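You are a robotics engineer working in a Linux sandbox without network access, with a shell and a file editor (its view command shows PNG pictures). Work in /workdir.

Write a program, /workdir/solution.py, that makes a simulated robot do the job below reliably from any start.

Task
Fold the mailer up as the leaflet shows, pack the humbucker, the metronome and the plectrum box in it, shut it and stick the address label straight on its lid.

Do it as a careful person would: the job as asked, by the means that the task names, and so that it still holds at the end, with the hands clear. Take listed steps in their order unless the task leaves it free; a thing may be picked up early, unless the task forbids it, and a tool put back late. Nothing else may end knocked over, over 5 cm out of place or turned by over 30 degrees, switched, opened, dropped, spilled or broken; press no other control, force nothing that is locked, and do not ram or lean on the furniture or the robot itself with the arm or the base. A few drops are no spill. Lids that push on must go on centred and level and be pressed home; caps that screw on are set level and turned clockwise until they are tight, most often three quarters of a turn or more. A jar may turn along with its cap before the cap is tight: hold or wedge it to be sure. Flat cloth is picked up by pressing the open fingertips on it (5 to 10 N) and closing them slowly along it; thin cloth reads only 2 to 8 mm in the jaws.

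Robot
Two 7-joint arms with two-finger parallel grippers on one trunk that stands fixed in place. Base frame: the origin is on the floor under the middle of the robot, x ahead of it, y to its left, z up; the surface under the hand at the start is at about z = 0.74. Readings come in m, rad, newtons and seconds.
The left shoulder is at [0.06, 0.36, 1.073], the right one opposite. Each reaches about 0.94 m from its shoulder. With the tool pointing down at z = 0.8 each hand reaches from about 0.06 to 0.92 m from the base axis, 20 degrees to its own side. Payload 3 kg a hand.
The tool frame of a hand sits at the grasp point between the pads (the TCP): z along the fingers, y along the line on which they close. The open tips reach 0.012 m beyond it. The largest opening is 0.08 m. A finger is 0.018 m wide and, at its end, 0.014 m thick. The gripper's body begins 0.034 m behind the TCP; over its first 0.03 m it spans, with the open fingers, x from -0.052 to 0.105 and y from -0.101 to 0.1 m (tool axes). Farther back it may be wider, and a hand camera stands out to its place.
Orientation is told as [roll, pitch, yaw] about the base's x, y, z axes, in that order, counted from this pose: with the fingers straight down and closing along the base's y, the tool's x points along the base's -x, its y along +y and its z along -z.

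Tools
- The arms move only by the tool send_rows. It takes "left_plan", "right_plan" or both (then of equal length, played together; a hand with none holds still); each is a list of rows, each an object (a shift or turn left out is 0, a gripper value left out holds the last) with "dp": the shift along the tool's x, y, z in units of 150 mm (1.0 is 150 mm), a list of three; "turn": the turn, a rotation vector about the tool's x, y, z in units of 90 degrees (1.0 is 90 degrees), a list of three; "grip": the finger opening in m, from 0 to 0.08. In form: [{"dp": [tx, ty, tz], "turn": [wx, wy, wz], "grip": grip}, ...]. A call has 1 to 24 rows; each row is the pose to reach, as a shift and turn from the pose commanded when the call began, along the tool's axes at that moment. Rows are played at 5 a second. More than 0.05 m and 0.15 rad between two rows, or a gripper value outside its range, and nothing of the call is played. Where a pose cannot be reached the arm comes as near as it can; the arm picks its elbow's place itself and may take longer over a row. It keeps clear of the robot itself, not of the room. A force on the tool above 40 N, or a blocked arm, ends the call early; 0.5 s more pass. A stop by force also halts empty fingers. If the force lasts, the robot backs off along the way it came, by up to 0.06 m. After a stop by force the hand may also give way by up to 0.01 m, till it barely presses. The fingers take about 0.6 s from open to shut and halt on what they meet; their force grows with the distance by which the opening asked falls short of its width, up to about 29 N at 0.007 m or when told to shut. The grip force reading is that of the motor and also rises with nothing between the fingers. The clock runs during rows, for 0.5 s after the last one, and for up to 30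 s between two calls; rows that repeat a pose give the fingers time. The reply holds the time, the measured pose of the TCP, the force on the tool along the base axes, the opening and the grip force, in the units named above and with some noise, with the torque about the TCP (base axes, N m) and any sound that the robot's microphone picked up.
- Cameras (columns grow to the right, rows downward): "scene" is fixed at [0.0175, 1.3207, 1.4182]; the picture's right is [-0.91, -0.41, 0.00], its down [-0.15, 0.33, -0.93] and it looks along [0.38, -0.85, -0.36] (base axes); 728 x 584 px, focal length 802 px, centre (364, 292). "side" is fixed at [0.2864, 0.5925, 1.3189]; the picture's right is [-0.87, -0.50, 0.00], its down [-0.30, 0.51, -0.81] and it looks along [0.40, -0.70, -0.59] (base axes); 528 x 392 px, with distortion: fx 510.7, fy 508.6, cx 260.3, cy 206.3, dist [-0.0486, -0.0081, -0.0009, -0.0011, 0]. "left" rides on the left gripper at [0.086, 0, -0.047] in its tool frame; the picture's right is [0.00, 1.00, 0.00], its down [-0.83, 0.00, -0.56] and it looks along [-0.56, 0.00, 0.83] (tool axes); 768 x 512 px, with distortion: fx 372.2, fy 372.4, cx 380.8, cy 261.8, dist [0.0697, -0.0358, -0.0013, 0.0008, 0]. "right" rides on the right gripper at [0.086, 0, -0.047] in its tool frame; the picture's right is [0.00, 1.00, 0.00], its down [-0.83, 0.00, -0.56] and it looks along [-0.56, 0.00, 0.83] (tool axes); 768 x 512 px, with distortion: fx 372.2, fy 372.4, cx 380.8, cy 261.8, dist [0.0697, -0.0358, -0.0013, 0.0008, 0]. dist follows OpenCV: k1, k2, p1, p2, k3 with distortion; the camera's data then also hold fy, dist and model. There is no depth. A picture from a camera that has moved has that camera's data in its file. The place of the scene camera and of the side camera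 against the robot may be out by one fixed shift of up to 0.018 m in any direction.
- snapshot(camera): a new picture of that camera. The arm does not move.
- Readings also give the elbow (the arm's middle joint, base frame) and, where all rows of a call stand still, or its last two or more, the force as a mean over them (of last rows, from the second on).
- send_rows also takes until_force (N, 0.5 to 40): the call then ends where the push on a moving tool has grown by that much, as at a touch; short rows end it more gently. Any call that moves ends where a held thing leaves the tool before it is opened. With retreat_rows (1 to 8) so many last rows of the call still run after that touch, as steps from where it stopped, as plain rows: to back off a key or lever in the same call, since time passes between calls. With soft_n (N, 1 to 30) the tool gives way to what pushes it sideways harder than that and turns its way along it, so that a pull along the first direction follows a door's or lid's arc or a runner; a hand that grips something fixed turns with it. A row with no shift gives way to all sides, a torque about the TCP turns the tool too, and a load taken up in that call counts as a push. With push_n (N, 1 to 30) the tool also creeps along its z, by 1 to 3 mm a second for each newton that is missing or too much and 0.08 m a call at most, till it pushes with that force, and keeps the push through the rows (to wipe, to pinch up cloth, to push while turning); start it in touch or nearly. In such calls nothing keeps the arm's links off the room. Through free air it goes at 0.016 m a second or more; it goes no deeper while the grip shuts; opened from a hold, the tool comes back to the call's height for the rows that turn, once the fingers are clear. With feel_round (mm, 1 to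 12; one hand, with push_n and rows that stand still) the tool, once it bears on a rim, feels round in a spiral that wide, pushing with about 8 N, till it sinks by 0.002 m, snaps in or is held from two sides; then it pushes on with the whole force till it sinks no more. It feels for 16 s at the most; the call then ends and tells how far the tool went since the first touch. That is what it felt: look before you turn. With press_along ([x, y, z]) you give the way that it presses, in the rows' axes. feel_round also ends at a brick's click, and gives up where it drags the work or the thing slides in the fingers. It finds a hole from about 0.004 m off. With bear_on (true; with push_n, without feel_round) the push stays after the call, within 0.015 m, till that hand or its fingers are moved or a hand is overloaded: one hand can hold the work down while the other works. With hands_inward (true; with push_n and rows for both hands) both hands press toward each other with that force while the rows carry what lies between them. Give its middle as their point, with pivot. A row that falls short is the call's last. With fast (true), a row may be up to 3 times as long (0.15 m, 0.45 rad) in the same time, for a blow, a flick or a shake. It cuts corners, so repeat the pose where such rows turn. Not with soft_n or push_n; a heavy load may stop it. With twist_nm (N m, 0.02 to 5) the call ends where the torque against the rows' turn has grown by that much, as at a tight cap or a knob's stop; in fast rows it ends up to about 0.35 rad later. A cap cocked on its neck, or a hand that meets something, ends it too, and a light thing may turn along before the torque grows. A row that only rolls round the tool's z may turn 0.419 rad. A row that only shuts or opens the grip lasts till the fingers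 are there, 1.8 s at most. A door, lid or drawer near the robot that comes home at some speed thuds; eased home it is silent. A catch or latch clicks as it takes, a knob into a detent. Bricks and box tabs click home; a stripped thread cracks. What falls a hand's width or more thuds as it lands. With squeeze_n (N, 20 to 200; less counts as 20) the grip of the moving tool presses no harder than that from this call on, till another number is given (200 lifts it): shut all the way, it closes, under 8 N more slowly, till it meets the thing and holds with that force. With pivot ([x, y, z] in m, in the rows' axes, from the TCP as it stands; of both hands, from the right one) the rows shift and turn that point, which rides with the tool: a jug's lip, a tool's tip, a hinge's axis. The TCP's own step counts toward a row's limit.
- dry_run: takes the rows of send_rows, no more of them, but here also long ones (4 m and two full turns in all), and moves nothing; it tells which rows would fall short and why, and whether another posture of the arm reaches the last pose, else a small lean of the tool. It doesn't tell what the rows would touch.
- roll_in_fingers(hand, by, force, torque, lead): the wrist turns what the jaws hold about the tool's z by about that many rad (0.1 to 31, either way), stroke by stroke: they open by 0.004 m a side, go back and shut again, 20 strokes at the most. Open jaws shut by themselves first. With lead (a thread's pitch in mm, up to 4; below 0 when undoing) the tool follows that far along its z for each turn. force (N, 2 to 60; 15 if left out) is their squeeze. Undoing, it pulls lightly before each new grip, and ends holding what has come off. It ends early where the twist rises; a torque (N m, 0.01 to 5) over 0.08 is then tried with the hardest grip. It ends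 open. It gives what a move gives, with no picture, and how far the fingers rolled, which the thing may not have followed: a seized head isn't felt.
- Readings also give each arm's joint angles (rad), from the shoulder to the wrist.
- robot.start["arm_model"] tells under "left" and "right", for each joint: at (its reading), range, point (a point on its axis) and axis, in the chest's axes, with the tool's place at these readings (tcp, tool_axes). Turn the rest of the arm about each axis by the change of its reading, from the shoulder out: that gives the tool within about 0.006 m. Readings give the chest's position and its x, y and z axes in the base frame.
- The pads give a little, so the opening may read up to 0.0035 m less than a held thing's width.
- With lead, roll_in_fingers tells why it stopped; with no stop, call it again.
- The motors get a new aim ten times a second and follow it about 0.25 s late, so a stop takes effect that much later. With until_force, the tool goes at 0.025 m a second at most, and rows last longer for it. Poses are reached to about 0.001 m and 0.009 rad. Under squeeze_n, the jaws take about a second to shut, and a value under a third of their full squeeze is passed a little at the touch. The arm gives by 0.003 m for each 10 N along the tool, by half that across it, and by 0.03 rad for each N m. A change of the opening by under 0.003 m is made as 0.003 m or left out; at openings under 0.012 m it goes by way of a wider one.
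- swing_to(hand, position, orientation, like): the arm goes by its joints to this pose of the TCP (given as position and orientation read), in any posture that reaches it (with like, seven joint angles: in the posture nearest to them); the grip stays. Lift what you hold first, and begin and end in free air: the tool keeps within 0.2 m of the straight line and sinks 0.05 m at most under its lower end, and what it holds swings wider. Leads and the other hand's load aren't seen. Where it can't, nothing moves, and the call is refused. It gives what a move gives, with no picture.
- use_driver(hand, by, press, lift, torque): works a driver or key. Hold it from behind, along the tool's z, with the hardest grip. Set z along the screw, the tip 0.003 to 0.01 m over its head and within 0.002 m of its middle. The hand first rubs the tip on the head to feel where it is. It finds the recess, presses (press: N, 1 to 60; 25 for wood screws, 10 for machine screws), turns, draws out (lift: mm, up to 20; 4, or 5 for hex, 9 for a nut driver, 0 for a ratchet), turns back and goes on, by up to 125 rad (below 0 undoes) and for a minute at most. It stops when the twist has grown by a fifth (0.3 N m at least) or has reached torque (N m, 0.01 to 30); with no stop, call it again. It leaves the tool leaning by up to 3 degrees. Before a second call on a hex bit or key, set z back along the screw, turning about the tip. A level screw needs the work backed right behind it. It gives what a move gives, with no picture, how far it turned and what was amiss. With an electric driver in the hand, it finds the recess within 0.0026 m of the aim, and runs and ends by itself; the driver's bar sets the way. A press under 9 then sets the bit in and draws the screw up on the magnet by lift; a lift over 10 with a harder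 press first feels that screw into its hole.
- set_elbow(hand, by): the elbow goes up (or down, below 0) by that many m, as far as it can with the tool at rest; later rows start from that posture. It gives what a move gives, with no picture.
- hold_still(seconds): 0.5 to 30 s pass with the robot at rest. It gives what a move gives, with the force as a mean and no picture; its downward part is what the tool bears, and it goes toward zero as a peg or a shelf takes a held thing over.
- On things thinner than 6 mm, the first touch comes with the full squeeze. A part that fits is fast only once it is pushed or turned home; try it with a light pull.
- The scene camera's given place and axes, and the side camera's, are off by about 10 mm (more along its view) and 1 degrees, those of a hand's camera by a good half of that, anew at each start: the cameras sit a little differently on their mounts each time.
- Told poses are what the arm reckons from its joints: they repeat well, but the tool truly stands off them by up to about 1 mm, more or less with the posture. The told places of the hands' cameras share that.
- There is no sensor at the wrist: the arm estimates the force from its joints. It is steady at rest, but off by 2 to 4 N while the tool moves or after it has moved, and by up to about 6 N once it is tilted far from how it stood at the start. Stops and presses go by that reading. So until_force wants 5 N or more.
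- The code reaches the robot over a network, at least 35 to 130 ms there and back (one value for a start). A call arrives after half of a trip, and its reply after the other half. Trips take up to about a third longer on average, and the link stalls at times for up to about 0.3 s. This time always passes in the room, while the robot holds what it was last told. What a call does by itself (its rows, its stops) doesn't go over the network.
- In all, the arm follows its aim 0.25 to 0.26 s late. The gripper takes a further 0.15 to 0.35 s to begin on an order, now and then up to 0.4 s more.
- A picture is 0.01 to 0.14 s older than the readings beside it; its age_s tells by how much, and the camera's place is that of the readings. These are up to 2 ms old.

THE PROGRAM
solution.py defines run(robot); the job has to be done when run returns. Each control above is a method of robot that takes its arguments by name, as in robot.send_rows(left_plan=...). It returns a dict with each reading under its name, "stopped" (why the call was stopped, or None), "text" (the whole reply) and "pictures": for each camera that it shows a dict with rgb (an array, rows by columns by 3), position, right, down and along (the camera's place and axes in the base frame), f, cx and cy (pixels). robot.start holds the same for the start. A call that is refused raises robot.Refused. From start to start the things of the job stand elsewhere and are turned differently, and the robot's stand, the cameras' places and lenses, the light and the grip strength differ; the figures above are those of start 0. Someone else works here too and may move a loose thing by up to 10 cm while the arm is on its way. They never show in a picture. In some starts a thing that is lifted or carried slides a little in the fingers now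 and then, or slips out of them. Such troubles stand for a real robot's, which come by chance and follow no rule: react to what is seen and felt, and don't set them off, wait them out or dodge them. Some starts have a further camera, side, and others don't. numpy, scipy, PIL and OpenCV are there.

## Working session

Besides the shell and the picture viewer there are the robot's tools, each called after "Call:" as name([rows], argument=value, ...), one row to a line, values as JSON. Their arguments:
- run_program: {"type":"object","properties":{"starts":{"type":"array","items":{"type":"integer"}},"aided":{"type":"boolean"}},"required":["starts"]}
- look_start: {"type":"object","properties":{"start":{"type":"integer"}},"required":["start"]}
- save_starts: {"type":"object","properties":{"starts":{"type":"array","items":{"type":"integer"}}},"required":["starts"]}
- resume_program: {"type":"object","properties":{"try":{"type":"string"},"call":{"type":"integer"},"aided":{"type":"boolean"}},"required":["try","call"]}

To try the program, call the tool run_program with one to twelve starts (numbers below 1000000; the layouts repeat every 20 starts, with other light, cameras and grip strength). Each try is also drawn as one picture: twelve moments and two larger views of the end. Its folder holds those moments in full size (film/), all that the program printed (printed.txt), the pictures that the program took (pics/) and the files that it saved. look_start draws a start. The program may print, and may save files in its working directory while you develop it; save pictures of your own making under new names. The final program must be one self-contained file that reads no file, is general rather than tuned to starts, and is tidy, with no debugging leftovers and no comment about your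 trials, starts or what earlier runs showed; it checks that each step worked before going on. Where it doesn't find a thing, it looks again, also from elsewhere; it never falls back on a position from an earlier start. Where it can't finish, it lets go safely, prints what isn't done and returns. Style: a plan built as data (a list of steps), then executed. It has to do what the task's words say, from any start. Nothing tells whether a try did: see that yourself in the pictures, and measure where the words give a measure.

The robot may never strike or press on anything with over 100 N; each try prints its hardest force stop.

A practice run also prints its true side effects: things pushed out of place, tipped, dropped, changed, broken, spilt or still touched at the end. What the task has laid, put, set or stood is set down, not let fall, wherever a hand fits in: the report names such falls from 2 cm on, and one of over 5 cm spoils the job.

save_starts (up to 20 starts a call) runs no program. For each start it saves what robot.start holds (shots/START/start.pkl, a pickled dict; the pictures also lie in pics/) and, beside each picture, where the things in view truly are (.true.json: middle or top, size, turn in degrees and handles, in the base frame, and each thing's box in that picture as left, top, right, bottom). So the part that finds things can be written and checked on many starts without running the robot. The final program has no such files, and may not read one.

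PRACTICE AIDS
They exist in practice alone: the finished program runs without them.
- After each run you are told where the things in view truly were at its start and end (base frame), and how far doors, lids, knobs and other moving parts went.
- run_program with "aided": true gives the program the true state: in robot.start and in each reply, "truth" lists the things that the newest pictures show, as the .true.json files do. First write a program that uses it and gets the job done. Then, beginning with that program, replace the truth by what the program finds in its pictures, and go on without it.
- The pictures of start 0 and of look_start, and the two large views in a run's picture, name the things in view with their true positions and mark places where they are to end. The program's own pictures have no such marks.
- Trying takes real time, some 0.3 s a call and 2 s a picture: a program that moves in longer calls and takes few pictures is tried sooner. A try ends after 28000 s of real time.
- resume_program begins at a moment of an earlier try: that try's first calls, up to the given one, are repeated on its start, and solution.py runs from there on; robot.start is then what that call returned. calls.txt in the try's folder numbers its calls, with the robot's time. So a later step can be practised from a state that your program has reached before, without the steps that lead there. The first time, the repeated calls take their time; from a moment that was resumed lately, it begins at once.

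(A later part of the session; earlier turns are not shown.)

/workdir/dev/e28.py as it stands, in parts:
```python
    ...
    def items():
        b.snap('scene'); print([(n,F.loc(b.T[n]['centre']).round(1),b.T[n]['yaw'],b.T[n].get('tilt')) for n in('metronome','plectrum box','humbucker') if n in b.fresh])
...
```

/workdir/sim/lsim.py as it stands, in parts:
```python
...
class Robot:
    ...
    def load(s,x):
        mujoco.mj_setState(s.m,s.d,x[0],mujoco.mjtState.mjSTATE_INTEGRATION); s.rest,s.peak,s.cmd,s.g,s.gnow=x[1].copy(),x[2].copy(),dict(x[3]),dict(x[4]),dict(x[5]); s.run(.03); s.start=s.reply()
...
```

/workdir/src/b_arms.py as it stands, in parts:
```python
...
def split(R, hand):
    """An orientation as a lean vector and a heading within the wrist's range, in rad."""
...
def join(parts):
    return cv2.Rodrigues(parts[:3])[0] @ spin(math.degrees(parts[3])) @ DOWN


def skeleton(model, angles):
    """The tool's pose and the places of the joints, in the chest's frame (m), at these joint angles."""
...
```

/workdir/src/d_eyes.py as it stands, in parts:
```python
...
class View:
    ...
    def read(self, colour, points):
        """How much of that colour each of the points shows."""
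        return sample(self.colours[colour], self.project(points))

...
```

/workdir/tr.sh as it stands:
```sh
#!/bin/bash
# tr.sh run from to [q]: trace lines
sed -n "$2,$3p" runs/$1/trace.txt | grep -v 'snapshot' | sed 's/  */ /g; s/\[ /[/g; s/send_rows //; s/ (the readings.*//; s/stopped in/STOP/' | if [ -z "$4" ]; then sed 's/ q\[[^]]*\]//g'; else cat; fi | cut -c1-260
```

View /workdir/v/a.png

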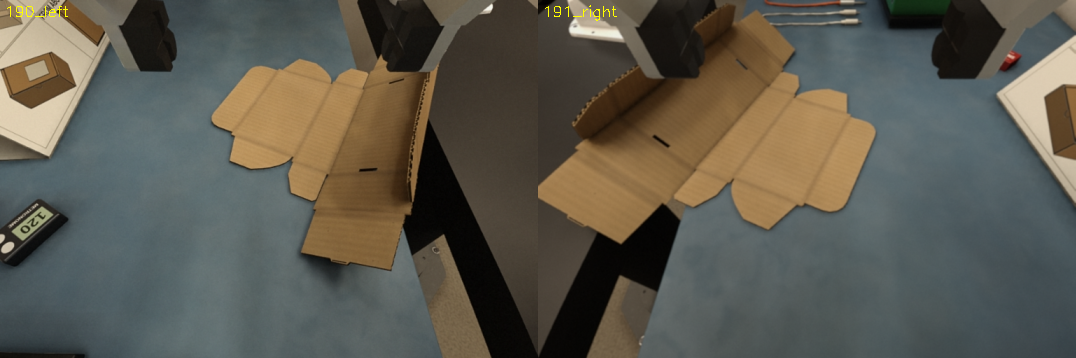

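```bash
cd /workdir; cat > dev/elb.py <<'E'
import sys,re,pickle,glob
exec(''.join(open(f'/workdir/src/{n}.py').read() for n in('a_geometry','b_arms')))
M=pickle.load(open('/workdir/shots/1/start.pkl','rb'))['arm_model']
np.set_printoptions(precision=2,suppress=True,linewidth=200)
for d in sorted(glob.glob(f'runs/{sys.argv[1]}_*')):
    print(d); best={}
    for l in open(d+'/trace.txt'):
        qs=[eval(s) for s in re.findall(r'q(\[[^]]*\])',l)][:2]
        w=l.split(); who=w[2].split('/')[0]
        J=skeleton(M['right'],qs[1])[1]*1000
        e=(min(J[3,1],J[4,1]),w[0],qs[1],J[3].round(),J[5].round())
        if who not in best or e[0]<best[who][0]: best[who]=e
        if 'blocked' in l: print('  BLOCKED',w[0],qs[1],J[3].round(),J[4].round(),J[5].round())
    for k,e in best.items():
        if e[0]<-385: print('  ',k,round(e[0]),*e[1:])
E
python3 dev/elb.py 063; python3 - <<'E'
import pickle
M=pickle.load(open('/workdir/shots/1/start.pkl','rb'))['arm_model']['right']
for k,v in M.items(): print(k,v)
E
```

```text
runs/063_start1
   back_off -402 405 [0.55, -0.4, -0.24, 2.56, -0.11, 0.98, 0.39] [  28. -402.  322.] [ 368. -272.  174.]
   fold_wing -402 309 [0.54, -0.4, -0.24, 2.55, -0.1, 0.98, 0.38] [  28. -402.  322.] [ 370. -275.  178.]
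runs/063_start16
   look -393 173 [0.74, -0.34, -0.22, 2.68, -0.09, 0.8, -0.97] [  50. -393.  325.] [ 328. -212.  115.]
   fold_front_wall -392 167 [0.74, -0.34, -0.21, 2.68, -0.1, 0.8, -0.98] [  50. -392.  325.] [ 327. -209.  115.]
   fold_back_wall -393 177 [0.74, -0.34, -0.22, 2.68, -0.09, 0.8, -0.97] [  50. -393.  325.] [ 328. -212.  115.]
runs/063_start5
  BLOCKED 163 [1.79, -0.9, -1.19, 2.99, 0.96, -0.26, -0.48] [ 184. -566.  220.] [ 241. -226.   33.] [ 241. -226.   33.]
  BLOCKED 184 [1.83, -0.93, -1.2, 2.94, 1.15, -0.26, -0.66] [ 195. -568.  213.] [ 254. -218.   44.] [ 254. -218.   44.]
  BLOCKED 187 [1.83, -0.93, -1.2, 2.94, 1.15, -0.26, -0.66] [ 195. -568.  213.] [ 254. -218.   44.] [ 254. -218.   44.]
   lay_out_blank -392 72 [0.54, -0.4, -0.11, 2.73, -0.06, 0.81, -1.09] [  24. -392.  323.] [ 323. -242.  118.]
   look -405 153 [0.87, -0.35, -0.34, 2.67, -0.16, 0.8, -0.92] [  58. -405.  323.] [ 330. -210.  118.]
   fold_front_wall -392 128 [0.74, -0.34, -0.2, 2.68, -0.09, 0.8, -1.0] [  50. -392.  325.] [ 325. -206.  115.]
   fold_back_wall -568 184 [1.83, -0.93, -1.2, 2.94, 1.15, -0.26, -0.66] [ 195. -568.  213.] [ 254. -218.   44.]
   back_off -568 185 [1.83, -0.93, -1.2, 2.94, 1.15, -0.26, -0.66] [ 195. -568.  213.] [ 254. -218.   44.]
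runs/063_start9
  BLOCKED 75 [0.99, -0.31, -0.75, 2.6, -0.3, 0.8, -1.01] [  86. -423.  319.] [ 389. -294.  106.] [ 389. -294.  106.]
  BLOCKED 79 [0.87, -0.35, -0.6, 2.57, -0.26, 0.89, -1.03] [  67. -424.  320.] [ 387. -288.  137.] [ 387. -288.  137.]
   lay_out_blank -423 75 [0.99, -0.31, -0.75, 2.6, -0.3, 0.8, -1.01] [  86. -423.  319.] [ 389. -294.  106.]
   back_off -425 78 [0.99, -0.32, -0.74, 2.6, -0.3, 0.81, -1.01] [  84. -425.  319.] [ 388. -292.  110.]
at [0.2337, 0.07819, 0.08465, 2.00608, -0.00733, 1.05784, 0.32271]
range [[-2.86234, 2.86234], [-1.72788, 1.72788], [-2.86234, 2.86234], [0.10472, 3.03687], [-2.86234, 2.86234], [-0.57596, 3.12414], [-3.64774, 2.07694]]
point [[0.06, -0.36, 0.0], [0.06, -0.36, 0.0], [0.084, -0.3543, 0.315], [0.1621, -0.3285, 0.3086], [0.5181, -0.2105, 0.192], [0.5181, -0.2105, 0.192], [0.6016, -0.1826, 0.0849]]
axis [[0.0, 0.0, 1.0], [-0.2316, 0.9728, 0.0], [0.076, 0.0181, 0.9969], [-0.3128, 0.9498, 0.0066], [0.8265, 0.2756, -0.4909], [-0.3163, 0.9487, 0.0002], [-0.0002, 0.0002, -1.0]]
slides [False, False, False, False, False, False, False]
tcp [0.6016, -0.1826, -0.0151]
tool_axes [[-1.0, 0.0008, 0.0002], [0.0008, 1.0, 0.0002], [-0.0002, 0.0002, -1.0]]
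```

```bash
cd /workdir; ls runs/063_start16/film; ls runs/063_start16/pics | tail; ./tr.sh 063_start16 266 303 | cut -c1-190 | grep -v hold_still
```

```text
00_0s.png
01_25s.png
02_52s.png
03_84s.png
04_111s.png
05_138s.png
06_175s.png
07_219s.png
08_276s.png
09_383s.png
10_474s.png
11_586s.png
210_right.json
210_right.png
226_left.json
226_left.png
227_right.json
227_right.png
306_left.json
306_left.png
307_right.json
307_right.png
266 swing_to fold_end/pinch/swing t=496.1 L p[443.9 116.4 867.2] F[-0.8 0.2 0.5] w79.9 R p[509.5 -185.2 982.1] F[0.3 -0.7 0.4] w79.5 
268 fold_end/pinch/swing t=498.6 L p[443.7 116.5 866.3] F[0. -0.7 0.4] w45.9 R p[509.6 -185.2 982.1] F[0.3 -0.7 0.3] w79.5 
269 fold_end/pinch t=500.5 L p[455.9 84. 784.9] F[-0.5 0.1 -0.6] w30.0 R p[509.5 -185.5 982. ] F[0.6 0.4 0.5] w79.5 
270 fold_end/pinch/grip t=501.8 L p[456.1 83.1 785.2] F[-0.3 0.6 0.2] w2.6 R p[509.6 -185.4 982. ] F[0.6 0.4 0.6] w79.5 
271 fold_end/pinch t=502.6 L p[457.6 83.2 785. ] F[-2.3 -0.8 4.9] w2.6 R p[509.5 -185.4 982.1] F[0.5 0.5 0.6] w79.5 
272 fold_end/slide t=505.8 L p[458. 237.2 785.2] F[0.6 -1.8 6.1] w2.6 R p[509.4 -30.3 981.9] F[0. -2.3 -0.2] w79.5 
273 fold_end t=506.7 L p[458.2 237.3 785.1] F[-4.1 -1.6 22.2] w3.0 R p[509. -30.5 982.2] F[0.7 -1.4 -0.2] w79.5 
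274 fold_end/fold_front_ear t=512.1 L p[459. 237.6 784.9] F[-0.4 -3.6 21. ] w3.0 R p[490.3 22.7 779.8] F[0. -3.9 1.9] w79.2 
275 fold_end/fold_front_ear t=513.4 L p[458.8 237.8 784.9] F[-0.5 -3. 20.6] w3.0 R p[485.8 47.7 779.1] F[0.9 -3.3 -0.5] w79.5 
277 fold_end/fold_front_ear t=518.9 L p[458.9 238.1 785. ] F[-0.5 -1.3 21.8] w2.6 R p[483.3 3.9 842.2] F[-0.1 -0.9 -1. ] w79.5 
278 swing_to fold_end/fold_back_ear/swing t=523.1 L p[459. 238.2 785. ] F[-1.3 -1.4 22.5] w2.6 R p[623. -7. 866.3] F[0. -0.8 -0.4] w79.5 
280 fold_end/fold_back_ear/swing t=525.1 L p[459. 238.2 784.9] F[-0.9 -1.6 21.9] w2.6 R p[624. -6.9 866.7] F[-0.8 -0.9 -0.4] w79.5 
281 fold_end/fold_back_ear t=530.5 L p[459.6 241. 785. ] F[0.4 3.5 22.3] w3.0 R p[526.2 62.2 778.6] F[0.9 -11.3 0.6] w9.6 
282 fold_end/fold_back_ear t=531.6 L p[459.7 241.1 785. ] F[0.5 3.9 21.4] w3.3 R p[531.1 82. 777.1] F[-2.1 -5.3 0.3] w9.6 
284 fold_end/fold_back_ear t=541.1 L p[459.2 241. 784.8] F[-0.8 3.3 22. ] w3.0 R p[503.8 1.1 835.5] F[-0.7 0.2 -0.3] w18.9 
285 swing_to fold_end/fold_back_ear/swing t=544.9 L p[459.3 240.7 784.8] F[-0.9 3.4 21. ] w3.0 R p[490.8 -31.6 882.1] F[1.2 0.1 -0.3] w18.9 
287 fold_end/fold_back_ear/swing t=547.3 L p[459.1 240.6 784.8] F[-1.6 3.6 22.7] w3.0 R p[490.1 -32. 881.3] F[0.6 -0.1 0.3] w0.0 
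288 fold_end/roll_side_wall t=549.4 L p[454. 244.6 788.3] F[0.1 0.1 -0.8] w2.6 R p[481.3 -69.5 847.2] F[0.9 0.6 0. ] w0.0 
289 fold_end/roll_side_wall t=550.6 L p[454. 244.6 788.3] F[-1.8 -1.1 2. ] w2.6 R p[481.8 -69.2 767.2] F[-0.1 0.2 0.1] w0.0 
290 fold_end/roll_side_wall t=552.7 L p[457.8 239.5 784.7] F[-4.6 4.2 19.3] w3.0 R p[481.4 -35.6 777. ] F[-0.7 -3.3 1. ] w0.0 
291 fold_end/roll_side_wall t=553.7 L p[457.9 239.5 784.7] F[-4.1 4.1 18.4] w3.0 R p[481.3 -20.8 790.8] F[-1. -4.7 -0.5] w0.0 
292 fold_end/roll_side_wall t=554.8 L p[458. 239.5 784.7] F[-3.9 3.2 18.3] w3.0 R p[481.3 -4.5 804.8] F[0.1 -3. -1.3] w0.0 
293 fold_end/roll_side_wall t=555.8 L p[458.1 239.4 784.7] F[-3.1 2.9 18. ] w3.0 R p[481. 10. 813.7] F[-1.5 -3. 0.5] w10.0 
294 fold_end/roll_side_wall t=557.2 L p[458.1 239.4 784.7] F[-2.9 3.1 17.8] w3.0 R p[481.6 14.3 807.3] F[1. -3.3 1. ] w44.8 
295 fold_end/roll_side_wall t=558.5 L p[458.2 239.4 784.7] F[-2.3 2.9 17.5] w3.0 R p[481.5 23.4 800.8] F[-0.5 -4.2 2.6] w59.6 
296 fold_end/roll_side_wall t=560.0 L p[458.2 239.5 784.7] F[-1.8 2.9 16.9] w3.0 R p[481.5 39.8 802.6] F[-0.7 -8.9 5.3] w54.8 
297 fold_end/roll_side_wall t=561.6 L p[458.3 239.5 784.7] F[-2.1 3.5 18.7] w3.0 R p[481.6 59. 804.4] F[0.7 -5.2 -0.4] w47.4 
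298 fold_end/roll_side_wall t=563.2 L p[458.4 239.4 784.6] F[-1.9 3.9 18.7] w3.0 R p[481.2 73.8 808.6] F[0.5 -5.5 1.8] w42.2 
299 fold_end/roll_side_wall t=564.5 L p[458.4 239.4 784.6] F[-1.6 3.2 17.2] w3.0 R p[481.4 83.4 802.5] F[-1.4 -1.3 1.4] w42.5 
300 fold_end/roll_side_wall t=565.7 L p[458.4 239.3 784.6] F[-0.8 0.8 17.6] w3.0 R p[487. 85.2 794.4] F[-1.6 -1.1 3.4] w38.5 
301 fold_end/roll_side_wall t=566.8 L p[458.4 239.3 784.6] F[-1. 0.5 18.4] w3.0 R p[489.9 85.1 783.4] F[-1.2 -0.8 4.3] w30.7 
302 fold_end/roll_side_wall t=568.2 L p[458.4 239.3 784.6] F[-1.2 1.2 18.2] w3.0 R p[489.2 80.2 776.9] F[-1.2 1. 7.3] w20.7 
303 fold_end t=571.3 L p[458.6 237.5 784.5] F[-1.2 -2.4 19.4] w2.6 R p[488.4 73.9 773.7] F[0.1 7.8 -3.2] w14.4 
```

View /workdir/runs/063_start16/film.png

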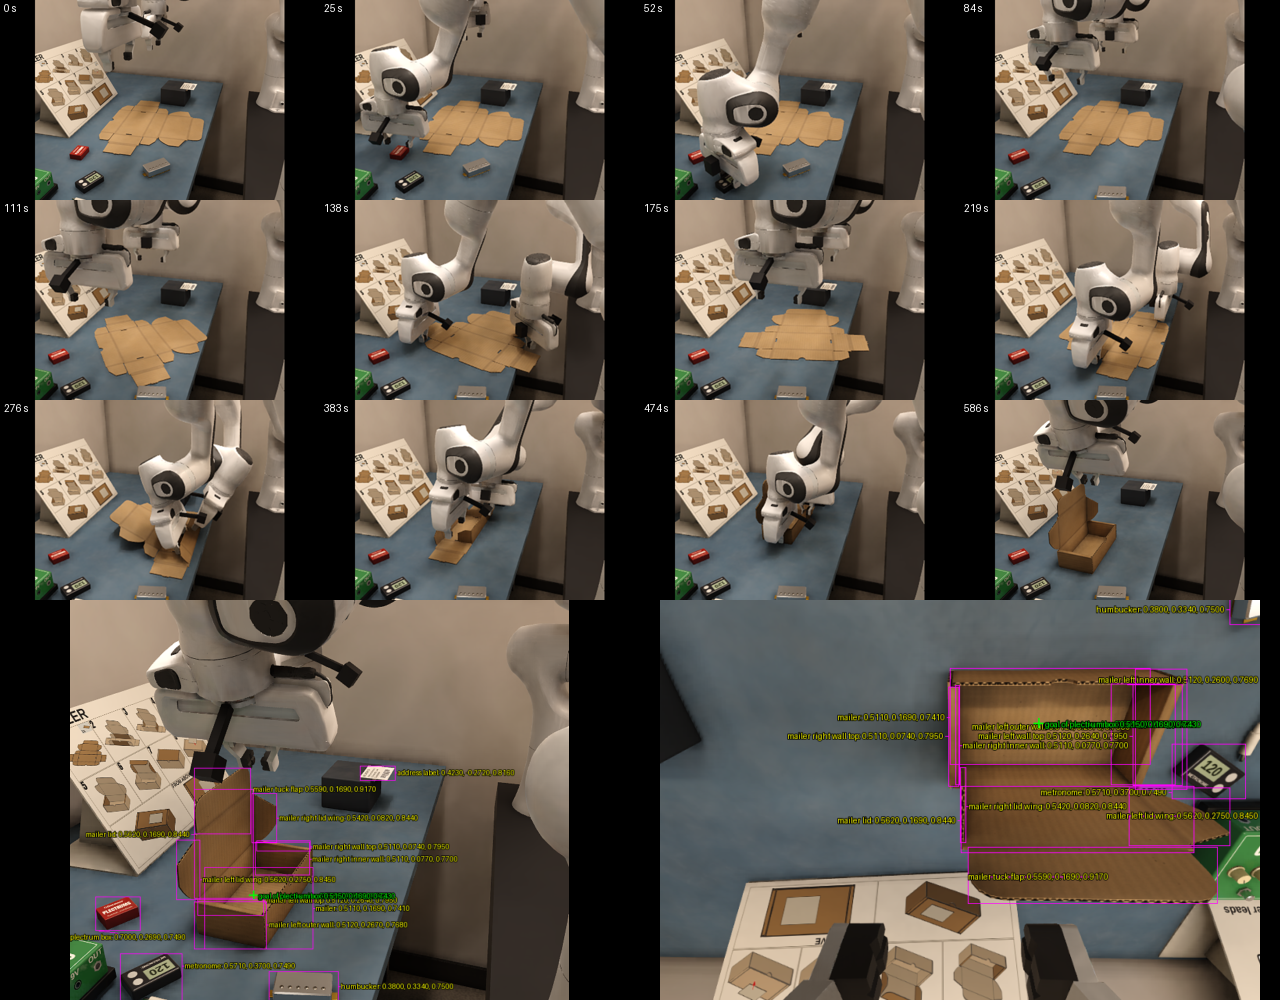

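```bash
cd /workdir; ls sim; wc -l sim/*.py; cat sim/whole.py; ./tr.sh 063_start1 211 216; ./tr.sh 063_start1 138 142;  ./tr.sh 063_start16 207 211
```

```text
k1.py
k2.py
k3.py
k4.py
k5.py
k6.py
k7.py
kin.py
kp.py
layouts.pkl
lsim.py
plan20.py
t0.py
t1.py
t10.py
t11.py
t12.py
t13.py
t14.py
t15.py
t2.py
t3.py
t4.py
t5.py
t6.py
t7.py
t8.py
t9.py
whole.py
    9 sim/k1.py
   21 sim/k2.py
   28 sim/k3.py
   25 sim/k4.py
   14 sim/k5.py
   25 sim/k6.py
   26 sim/k7.py
   48 sim/kin.py
   19 sim/kp.py
  251 sim/lsim.py
   28 sim/plan20.py
   13 sim/t0.py
   28 sim/t1.py
   17 sim/t10.py
   19 sim/t11.py
   10 sim/t12.py
   21 sim/t13.py
   15 sim/t14.py
   26 sim/t15.py
   26 sim/t2.py
    9 sim/t3.py
    6 sim/t4.py
    9 sim/t5.py
    8 sim/t6.py
    9 sim/t7.py
    6 sim/t8.py
   13 sim/t9.py
   71 sim/whole.py
  800 total
"""whole job in the local replica with fake vision: whole.py layout [first step] [last step]"""
import sys,time,pickle,glob; sys.path.insert(0,'/workdir/sim'); import lsim,kin,mujoco
exec(''.join(open(f).read() for f in sorted(glob.glob('/workdir/src/[a-j]_*.py'))))
np.set_printoptions(precision=1,suppress=True,linewidth=200)
LAY=pickle.load(open('/workdir/sim/layouts.pkl','rb'))
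EDGE=[450,450,350,300,400,250,350,300,400,350,350,250,350,350,450,250,300,450,250,250]
WALL=[.535,.525,.62,.545,.58,.64,.555,.585,.585,.52,.54,.545,.58,.54,.53,.535,.585,.595,.515,.555]
LEAF=[(910,150,910,-250),(870,150,850,-250),(850,100,830,-280),(740,240,720,-190),(870,110,870,-310),(710,120,730,-310),(810,270,750,-150),(690,160,730,-260),(870,120,790,-290),(820,130,800,-290),(820,110,820,-300),(710,60,700,-330),(780,160,760,-260),(800,180,800,-230),(850,280,950,-130),(720,120,640,-310),(750,160,780,-270),(850,50,940,-350),(720,260,720,-150),(680,270,700,-150)]
LEAD={2:345,5:345,16:345,4:400,7:400,8:400,11:400,12:350}
def obstacles(n):
    e=EDGE[n]; x0,y0,x1,y1=LEAF[n]; yaw=bearing((x1-x0,y1-y0)); ly=LEAD.get(n,450)
    O={'leaflet':placed(np.array([(u,v,z) for u in(-210,210) for v,z in((0,0),(193,0),(96,265))],float),(x0+x1)/2,(y0+y1)/2,yaw),
       'leads':prism(oblong(e+40,e+260,ly,ly+12),740,752),'pedboard':prism(oblong(e+320,e+500,ly-15,ly+250),740,750),'pedals':prism(oblong(e+340,e+480,ly+5,ly+250),740,802),'wall':prism(oblong(0,1100,-WALL[n]*1000-50,-WALL[n]*1000),740,1600)}
    return O
import traceback
ODD={}
def watch(odd,arm):
    who=[f.name for f in traceback.extract_stack() if f.filename=='<string>' and f.name not in('both','go','call','grip','wait','carry_out','views_from')]; who=who[-1] if who[-1:]!=['swing'] and who else '/'.join(who[-2:])
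    for k,v in odd.items(): k=who+' '+'+'.join(k); ODD[k]=max(ODD.get(k,0),float(v))
    for k,v in arm.items():
        if k!='apart' or v<.185: ODD[who+' '+k]=min(ODD.get(who+' '+k,9),v)
def world(n):
    global r,L,N,O
    N=n; L=LAY[n]; O=obstacles(n); lsim.EXTRA=''; A=''
    m=lambda k:(L[k][0]/1000,L[k][1]/1000,L[k][2])
    build0=getattr(lsim,'build0',lsim.build); lsim.build0=build0
    def build(*a):
        x=build0(*a)
        return x.replace('</asset>',''.join(lsim.mesh(k,v) for k,v in O.items())+'</asset>').replace('</worldbody>',''.join(f'<geom name="{k}" type="mesh" mesh="{k}"/>' for k in O)+'</worldbody>')
    lsim.build=build
    r=lsim.Robot(m('mailer'),EDGE[n]/1000,{k:m(k) for k in ITEMS},m('feeder'),watch=watch); return r
rng=np.random.default_rng(0)
def true(name):
    t=next(t for t in r.truth() if t['name']==name); return vec(t['centre'][0]*1000,t['centre'][1]*1000,t['yaw'])
def true_angles(): return {t['name'][7:]:t['now'] for t in r.truth() if 'now' in t}
class FakeView:
    def read(s,colour,points):
        return np.ones(points.shape[:2]) if colour=='seen' else 1.0-Room.under(list(O.values()))
def fake_view(job,hand): job.cameras[hand]=None; return FakeView()
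Job.view=fake_view
noise=lambda s:rng.normal(0,1,3)*(s,s,s/3)
find_mailer=lambda *a:true('mailer')
calibrate=lambda *a:(true('mailer')+noise(.6),.9)
fit_mailer=lambda v,p,angles:(true('mailer')+noise(.6),{k:true_angles().get(k,0) for k in angles},.9)
def find_item(v,name,centre,reach):
    p=true(name)+noise(1); return p if (np.abs(p[:2]-centre)<=vec(*reach)+8).all() else None
find_feeder=lambda *a:vec(*L['address label'])
find_label=lambda v,centre,*a:vec(*centre)
label_in_hand=lambda job,spot:vec(spot.x,spot.y,spot.yaw)
find_edge=lambda v:EDGE[N]
def state():
    a=true_angles(); return f"t={r.d.time:.0f} {true('mailer')} "+' '.join(f"{''.join(w[0] for w in k.split())}{v:.0f}" for k,v in a.items() if v>3)+' | '+' '.join(str(true(k)) for k in ITEMS)
SWEPT={}; NOW=[None]
def record():
    glide=lsim.Robot.glide
    def g(s,*a,**k):
        out=glide(s,*a,**k); p=true('mailer'); F=Frame(*p[:2],-90)
        for i,n in enumerate(s.gn):
            if ':' in n:
                v=s.hull(i)[0]*1000
                if v[:,2].min()<830: 
                    w=np.vstack([v]+[v*t+np.roll(v,k,0)*(1-t) for k in(1,2,4) for t in(.25,.5,.75)]); SWEPT.setdefault(NOW[0],[]).append(F.local(w[w[:,2]<830]))
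        return out
    lsim.Robot.glide=g
def play(job,first,last):
    for i,step in list(enumerate(PLAN))[first:last+1]:
        NOW[0]=step.aim; print('==',i,step.aim,flush=True); ok=carry_out(job,step); print('   ',ok,state(),flush=True); odd=[f'{k} {v}' for k,v in ODD.items() if not(0<v<1 and '+' in k) and 'wall top+' not in k]; odd and print('    !!','; '.join(odd)); ODD.clear()
        if not ok: return False
    return True
if __name__=='__main__':
    world(int(sys.argv[1])); job=Job(r); record(); play(job,0,int(sys.argv[2]) if len(sys.argv)>2 else 99); print(job.sites); pickle.dump({k:np.vstack(v) for k,v in SWEPT.items()},open(f'/tmp/swept{N}.pkl','wb'))
211 fold_end/fold_back_ear/swing t=369.5 L p[469.9 188.6 784.5] F[-0.9 -1. 20.2] w2.9 R p[633.8 -57. 866.2] F[-0.4 0.4 -1.1] w80.0 
212 fold_end/fold_back_ear t=375.3 L p[469.8 188.7 784.5] F[-1.7 -0.5 19.1] w2.9 R p[533.5 16.2 777.9] F[0.3 -2.7 -0.4] w9.7 
213 fold_end/fold_back_ear t=376.2 L p[470. 188.8 784.4] F[-1.2 -1. 19.5] w2.9 R p[540.1 33. 777.2] F[-1.2 -1.8 -1.5] w9.7 
214 hold_still fold_end/fold_back_ear/wait t=382.8 L p[470.1 188.8 784.4] F[-0.5 -1.3 18.9] w2.9 R p[540.4 33. 777.2] F[-1.1 -1.4 -1.5] w9.9 
215 fold_end/fold_back_ear t=384.9 L p[470.1 188.7 784.4] F[-1.5 -0.4 19.3] w2.9 R p[512.7 -49.4 836. ] F[-0.1 0. 0.6] w18.9 
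216 swing_to fold_end/fold_back_ear/swing t=388.5 L p[470.2 188.7 784.4] F[-0.8 -0.9 17.8] w2.9 R p[500. -82.5 882. ] F[0.1 -0.8 1. ] w18.9 
138 fold_end/fold_back_ear t=248.9 L p[536.2 114.1 780.5] F[0.7 1.8 0.7] w9.2 R p[469.1 -57.7 785.4] F[-1.5 -1.7 17.3] w2.7 
139 fold_end/fold_back_ear t=249.9 L p[544.1 96.5 779.4] F[-0.6 1. 0.1] w9.2 R p[469.1 -57.7 785.4] F[-2. -2.5 18.1] w2.7 
140 hold_still fold_end/fold_back_ear/wait t=256.4 L p[544.2 96.9 779.4] F[-0.9 0.6 0. ] w9.2 R p[469.1 -57.7 785.3] F[-1.6 -2. 17.9] w2.7 
141 fold_end/fold_back_ear t=258.4 L p[515.7 179.1 839.4] F[-1. 1.2 0.3] w19.3 R p[469.1 -57.6 785.3] F[-1.3 -2.2 17.4] w2.7 
142 swing_to fold_end/fold_back_ear/swing t=261.3 L p[500. 212.8 882. ] F[-1. -1.5 1.9] w19.3 R p[469.1 -57.6 785.3] F[-1.6 -1.9 17.6] w2.7 
207 fold_end/fold_back_ear t=395.0 L p[526.3 119.1 780.4] F[-0.4 0.4 -0.1] w10.0 R p[459.4 -53.3 784.7] F[-2. -1.5 15.1] w2.6 
208 fold_end/fold_back_ear t=396.0 L p[533.5 102.5 779.7] F[-1.2 0.9 0.7] w10.0 R p[459.4 -53.3 784.7] F[-2.2 -0.9 14.9] w2.6 
209 hold_still fold_end/fold_back_ear/wait t=402.6 L p[533.3 102.4 779.4] F[-1. 1. 0.8] w10.0 R p[459.5 -53.3 784.7] F[-1.8 -1.6 14.6] w2.6 
210 fold_end/fold_back_ear t=404.7 L p[505.1 184.2 838.9] F[-0.5 -1.9 -1.1] w18.9 R p[459.5 -53.3 784.7] F[-2.4 -2. 15.9] w2.6 
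211 swing_to fold_end/fold_back_ear/swing t=407.8 L p[489.6 216.5 881.5] F[1.2 -0.5 0.2] w18.9 R p[459.5 -53.3 784.7] F[-1.2 -1.1 13.7] w2.6 
```

```bash
cd /workdir; sed -n 1,110p sim/lsim.py | cut -c1-260; cat sim/kin.py | cut -c1-240
```

```text
"""rough local replica: floating hands + creased blank"""
import math, numpy as np, mujoco, cv2, kin
from scipy.spatial.transform import Rotation as Rot
HARD=0.002; DOWN=np.diag([-1.,1.,-1.]); T=2.8; H=T/2
def arcpts(c,r,a0,a1,n=5,ry=None): return [(c[0]+r*math.cos(math.radians(a)),c[1]+(ry or r)*math.sin(math.radians(a))) for a in np.linspace(a0,a1,n)]
def rectp(u0,u1,v0,v1): return [(u0,v0),(u1,v0),(u1,v1),(u0,v1)]
def panels():
    P=[('base',None,None,None,[rectp(-89.4,89.4,-51.5,51.5)]+[p for s in(1,-1) for p in (rectp(s*89.4,s*98.3,11,51.5),rectp(s*89.4,s*98.3,-51.5,-11),rectp(s*94.1,s*98.3,-11,11))],0)]
    P.append(('front wall','base',(0,-51.5),(-1,0),[rectp(-95,-11,-104.5,-51.5),rectp(11,95,-104.5,-51.5),rectp(-11,11,-94,-51.5)],190))
    P.append(('back wall','base',(0,51.5),(1,0),[rectp(-95,95,51.5,104.4)],190))
    P.append(('lid','back wall',(0,104.4),(1,0),[rectp(-87,87,104.4,204.1)],174))
    P.append(('tuck flap','lid',(0,204.1),(1,0),[[(-82,204.1),(82,204.1)]+arcpts((60,228.3),22,0,90)+arcpts((-60,228.3),22,90,180)],164))
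    for s,n in((-1,'left'),(1,'right')):
        ear=[(95,55),(138,55),(142.2,59),(142.2,86.9),(117.5,101.3),(95,102.6)]
        P.append((n+' front ear','front wall',(s*95,-70),(0,-s),[[(s*u,-v) for u,v in ear]],48))
        P.append((n+' back ear','back wall',(s*95,70),(0,-s),[[(s*u,v) for u,v in ear]],48))
        P.append((n+' outer wall','base',(s*98.3,0),(0,-s),[rectp(s*98.3,s*151.1,-52.8,52.8)],105))
        P.append((n+' wall top',n+' outer wall',(s*151.1,0),(0,-s),[rectp(s*151.1,s*158,-49.5,49.5)],64))
        P.append((n+' inner wall',n+' wall top',(s*158,0),(0,-s),[[(s*158,-49.5),(s*209,-46.2),(s*209,46.2),(s*158,49.5)],rectp(s*209,s*212,-10,10)],64))
        wing=WING
        P.append((n+' lid wing','lid',(s*87,150),(0,-s),[[(s*u,v) for u,v in wing]],91))
    return P
WING=[(87,106.5),(97,108.5),(108,115),(119,126),(126,138),(130,149.6),(130,182.2),(87,197.5)]
def mesh(name,pts): return f'<mesh name="{name}" vertex="'+' '.join(f'{c/1000:.6f}' for p in pts for c in p)+'"/>'
def box(x0,x1,y0,y1,z0,z1): return [(x,y,z) for x in(x0,x1) for y in(y0,y1) for z in(z0,z1)]
def cyl(r,z0,z1,n=12): return [(r*math.cos(a),r*math.sin(a),z) for a in np.linspace(0,2*math.pi,n,endpoint=False) for z in(z0,z1)]
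def cam_cube():
    a=np.array([-.56,0,.83]); d=np.array([-.83,0,-.56]); c=np.array([86,0,-47.])-a*14
    return [tuple(c+a*i*14+d*j*13+np.array([0,k*13,0])) for i in(-1,1) for j in(-1,1) for k in(-1,1)]
HAND={'body':box(-27,27,-101,101,-40,-34)+box(-32,32,-101,101,-75,-45)+box(-32,32,-88,88,-100,-75),'box':box(-52,-30,-20,20,-125,-50),'cam':cam_cube(),
      'rod':box(25,35,-6,6,-110,-98)+box(85,95,-6,6,-68,-56),'wrist':cyl(47,-300,-104)}
def finger(s): return {'tip':box(-9,9,0,s*14,-6,12),'root':box(-8,8,s*7,s*13.5,8,9)+box(-10.5,10.5,s*12,s*26,-36,-26)}
ITEMS={'humbucker':((84,38,21),.15),'metronome':((64,40,18),.04),'plectrum box':((50,38,18),.02)}
EXTRA=''
def build(edge,items,feeder):
    A=[];P=panels(); kids={}
    for p in P: kids.setdefault(p[1],[]).append(p)
    def body(p):
        n,par,pv,ax,polys,L=p; x=f'<body name="{n}" pos="0 0 0">'
        x+='<freejoint name="mailer"/>' if par is None else f'<joint name="{n}" pos="{pv[0]/1000} {pv[1]/1000} {H/1000}" axis="{ax[0]} {ax[1]} 0" range="-0.02 {2.09 if 'inner' in n or 'top' in n else 2.38 if 'wall' in n else 3.12}" damping="{L*1.2e-5}" armatur
        c=np.mean([np.mean(q,0) for q in polys],0) if par else (0,0)
        area=sum(abs(cv2.contourArea(np.array(q,np.float32))) for q in polys); x+=f'<inertial pos="{c[0]/1000} {c[1]/1000} {H/1000}" mass="{area*4.8e-7}" diaginertia="{"2e-4 2e-4 3e-4" if par is None else "1e-5 1e-5 1.5e-5"}"/>'
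        for i,q in enumerate(polys):
            A.append(mesh(f'{n}{i}',[(u,v,z) for u,v in q for z in(0,T)])); x+=f'<geom name="{n}#{i}" type="mesh" mesh="{n}{i}" density="170"/>'
        return x+''.join(body(k) for k in kids.get(n,[]))+'</body>'
    W=body(P[0]); act=''; eq=''; ex=''
    for k,v in HAND.items(): A.append(mesh('h'+k,v))
    for s in(1,-1):
        for k,v in finger(s).items(): A.append(mesh(f'f{k}{s}',v))
    for h in('left','right'):
        W+=f'<body name="{h}_m" mocap="true"/><body name="{h}" gravcomp="1"><freejoint name="{h}"/><inertial pos="0 0 0" mass="3" diaginertia=".03 .03 .03"/>'
        for k in HAND: W+=f'<geom name="{h}:{k}" type="mesh" mesh="h{k}"/>'
        for s in(1,-1):
            W+=f'<body name="{h}_f{s}" gravcomp="1"><inertial pos="0 0 0" mass=".2" diaginertia="1e-4 1e-4 1e-4"/><joint name="{h}_f{s}" type="slide" axis="0 {s} 0" range="0 .04" damping="60" armature="1"/>'
            for k in('tip','root'): W+=f'<geom name="{h}:{k}{s}" type="mesh" mesh="f{k}{s}" condim="4"/>'
            W+='</body>'; act+=f'<position name="{h}_f{s}" joint="{h}_f{s}" kp="8000" forcerange="-29 29"/>'
        W+='</body>'
        eq+=f'<joint joint1="{h}_f1" joint2="{h}_f-1" solref="0.004 1"/><weld body1="{h}_m" body2="{h}" solref="-85 -12" solimp=".9 .9 .001" torquescale="1" relpose="0 0 0 1 0 0 0"/>'
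        ex+=f'<exclude body1="{h}_f1" body2="{h}_f-1"/>'
    for n,(x,y,yaw) in items.items():
        sz,m=ITEMS[n]; A.append(mesh(n,box(-sz[0]/2,sz[0]/2,-sz[1]/2,sz[1]/2,-sz[2]/2,sz[2]/2)))
        W+=f'<body name="{n}" pos="{x} {y} {0.74+sz[2]/2000}" euler="0 0 {math.radians(yaw)}"><freejoint name="{n}"/><geom name="{n}" type="mesh" mesh="{n}" mass="{m}"/></body>'
    W+=f'<geom name="table" type="box" pos="{edge+.35} 0 .72" size=".35 .9 .02"/><geom name="pedestal" type="box" pos="-.1 0 .6" size=".265 .5 .14"/>'
    W+=EXTRA
    if feeder: W+=f'<geom name="feeder" type="box" pos="{feeder[0]} {feeder[1]} .7775" size=".06 .059 .0375" euler="0 0 {math.radians(feeder[2])}"/>'
    return f'''<mujoco><compiler angle="radian"/><option timestep="0.001" integrator="implicitfast" cone="elliptic" impratio="20"><flag multiccd="enable"/></option>
<default><geom friction="0.48 0.004 0.0001" solref="0.004 1" solimp="0.97 0.995 0.001"/></default><asset>{"".join(A)}</asset><worldbody>{W}</worldbody><actuator>{act}</actuator><equality>{eq}</equality><contact>{ex}</contact></mujoco>'''
class Robot:
    class Refused(Exception): pass
    def __init__(s,pose=(0.53,0,-90),edge=0.41,items={},feeder=None,rest={},watch=True):
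        s.m=m=mujoco.MjModel.from_xml_string(build(edge,items,feeder)); s.d=d=mujoco.MjData(m)
        s.P=panels(); s.names=[p[0] for p in s.P[1:]]; s.L=np.array([p[5] for p in s.P[1:]])/1000
        s.j=np.array([m.joint(n).id for n in s.names]); s.q=m.jnt_qposadr[s.j]
        s.rest=np.array([float(rest.get(n,0)) for n in s.names]); s.peak=np.where(s.rest>0,s.rest/0.625+6.5,0)
        d.qpos[s.q]=np.radians(s.rest)
        a=m.joint('mailer').qposadr[0]; d.qpos[a:a+7]=[pose[0],pose[1],0.74,*Rot.from_euler('z',pose[2],degrees=True).as_quat(scalar_first=True)]
        s.latched=set(); s.click=False; s.cmd={}; s.g={'left':.08,'right':.08}; s.gnow=dict(s.g); s.hits={}; s.shots=[]; s.watch=watch; s.F={h:np.zeros(3) for h in s.g}; s.calls=0
        for h,y in(('left',.3),('right',-.3)): s.teleport(h,np.array([.5,y,1.05]),DOWN); [d.qpos.__setitem__(m.joint(f'{h}_f{k}').qposadr[0],.04) for k in(1,-1)]
        s.gn=[m.geom(i).name for i in range(m.ngeom)]; m.geom_friction[:,0]=[.8 if ':' in g else .45 for g in s.gn]
        s.J={h:kin.ik(h,[.2,0,.1,2.2,0,.9,.3],*s.cmd[h],40)[0] for h in s.g}; s.arm={}
        s.run(0.3); s.start=dict(s.reply(),arm_model=kin._st['arm_model'])
    def teleport(s,h,p,R):
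        a=s.m.joint(h).qposadr[0]; s.d.qpos[a:a+7]=[*p,*Rot.from_matrix(R).as_quat(scalar_first=True)]; s.aim(h,p,R); s.cmd[h]=(p,R)
    def aim(s,h,p,R):
        i=s.m.body(h+'_m').mocapid[0]; s.d.mocap_pos[i]=p; s.d.mocap_quat[i]=Rot.from_matrix(R).as_quat(scalar_first=True)
    def crease(s,dt):
        th=np.degrees(s.d.qpos[s.q]); s.peak=np.maximum(s.peak,th)
        s.rest=np.maximum(s.rest,0.52*(th-6.5))
        tgt=0.625*(th-6.5); s.rest+=np.maximum(tgt-s.rest,0)*min(1,dt/3)
        s.rest=np.minimum(s.rest,th+0.48*(s.peak-6.5)+6.5)
        back=np.maximum(0.48*(s.peak-6.5)+6.5,10); My=s.L*1.36*(1.0+HARD*s.peak)/(1+90*HARD)
        s.m.jnt_stiffness[s.j]=My/np.radians(back); s.m.qpos_spring[s.q]=np.radians(s.rest)
        for n in('left','right'):
            k=[s.names.index(n+x) for x in(' outer wall',' wall top',' inner wall')]
            if n not in s.latched and th[k[0]]>87 and th[k[1]]>82 and abs(th[k[0]]+th[k[1]]+th[k[2]]-270)<3.5: s.latched.add(n); s.click=True
            if n in s.latched: s.m.jnt_stiffness[s.j[k]]=8; s.m.qpos_spring[s.q[k]]=math.pi/2
    def tick(s):
        m,d=s.m,s.d; s.crease(0.01)
        for h in s.g:
            s.gnow[h]+=np.clip(s.g[h]-s.gnow[h],-.0013,.0013)
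            for k in(1,-1): d.ctrl[m.actuator(f'{h}_f{k}').id]=s.gnow[h]/2-(0.004 if s.gnow[h]<1e-6 else 0)
        mujoco.mj_step(m,d,10); s.n=getattr(s,'n',0)+1
        if s.n%3: return
        f=np.zeros(6); F={h:np.zeros(3) for h in s.g}
        for i,c in enumerate(d.contact):
            a,b=s.gn[c.geom1],s.gn[c.geom2]
            if ':' not in a and ':' not in b: continue
            mujoco.mj_contactForce(m,d,i,f); w=c.frame.reshape(3,3).T@f[:3]
            if ':' in a: F[a.split(':')[0]]-=w
            if ':' in b: F[b.split(':')[0]]+=w
import pickle, numpy as np
from scipy.spatial.transform import Rotation as Rot
_st=pickle.load(open('/workdir/shots/1/start.pkl','rb')); CHEST=np.array([0,0,1.073])
M={h:{k:np.array(v,float) for k,v in _st['arm_model'][h].items()} for h in('left','right')}
def rod(w):
    a=np.linalg.norm(w)
    if a<1e-12: return np.eye(3)
    k=w/a; K=np.array([[0,-k[2],k[1]],[k[2],0,-k[0]],[-k[1],k[0],0]]); return np.eye(3)+np.sin(a)*K+(1-np.cos(a))*K@K
def fk(h,q):
    m=M[h]; R=np.eye(3); t=CHEST.copy(); P=[];A=[]
    for i in range(7):
        p=R@m['point'][i]+t; a=R@m['axis'][i]; a=a/np.linalg.norm(a); P.append(p);A.append(a)
        Q=rod(a*(q[i]-m['at'][i])); R=Q@R; t=Q@(t-p)+p
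    return R@m['tcp']+t,R@m['tool_axes'].T,np.array(P),np.array(A)
def jac(h,q):
    p,R,P,A=fk(h,q); return p,R,np.vstack([np.cross(A,p-P).T,A.T])
def ik(h,q,p,R,n=12):
    q=np.array(q,float); lo,hi=M[h]['range'].T
    for _ in range(n):
        p0,R0,J=jac(h,q); e=np.r_[p-p0,Rot.from_matrix(R@R0.T).as_rotvec()]
        if np.abs(e).max()<1e-4: break
        dq=J.T@np.linalg.solve(J@J.T+1e-4*np.eye(6),e); s=((q+dq<lo)|(q+dq>hi))
        if s.any(): J[:,s]=0; dq=J.T@np.linalg.solve(J@J.T+1e-4*np.eye(6),e)
        q=np.clip(q+dq*min(1,.3/np.abs(dq).max()),lo,hi)
    return q,np.abs(e).max()
def balls(h,q):
    p,R,P,A=fk(h,q); z=R[:,2]; f=p-.1034*z; u=(P[3]-P[4]); u=A[4]*np.sign(A[4]@u); w=-A[5]; o=P[6]-P[5]; o-=z*(o@z)
    B=[('w',f-z*t,.046) for t in(.02,.06,.1,.145)]+[('l6',P[5]+w*t,.048) for t in(-.01,.0)]+[('l6',P[5]+o*.5,.048)]
    B+=[('bulge',P[5]-w*t,.05) for t in(.05,.08)]+[('bulge',P[5]-w*a+u*t,r) for a,t,r in((.09,.05,.04),(.085,.1,.037),(.06,.15,.04),(.02,.2,.055),(0,.25,.06),(0,.31,.06))]+[('elbow',P[3],.08)]
    B+=[('hand',p+R@np.array([0,y,-.066]),.036) for y in(-.068,-.034,0,.034,.068)]+[('cam',p+R@np.array([.094,0,-.058]),.02)]
    return [b[0] for b in B],np.array([b[1] for b in B]),np.array([b[2] for b in B])
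def apart(ql,qr,names=False):
    n,a,ra=balls('left',ql); _,b,rb=balls('right',qr); D=np.linalg.norm(a[:,None]-b[None],axis=2)-ra[:,None]-rb[None]; D[-6:,-6:]=1
    i,j=np.unravel_index(D.argmin(),D.shape); return (round(float(D.min()),3),n[i],n[j]) if names else D.min()
def nearest(h,like,p,R):
    like=np.array(like,float); q,e=ik(h,like,p,R,60)
    for _ in range(40):
        J=jac(h,q)[2]; N=np.eye(7)-np.linalg.pinv(J)@J; d=N@(like-q)
        if np.abs(d).max()<1e-3: break
        q,e=ik(h,q+.4*d,p,R)
    return q,e

def skel(ql,qr):
    out=[]
    for h,q in(('left',ql),('right',qr)):
        p,R,P,A=fk(h,q); z=R[:,2]; K=[P[3],P[4],p-.2104*z,p-.1034*z]
        out.append(np.vstack([np.linspace(a,b,6) for a,b in zip(K,K[1:])]))
    return np.linalg.norm(out[0][:,None]-out[1][None],axis=2).min()
```

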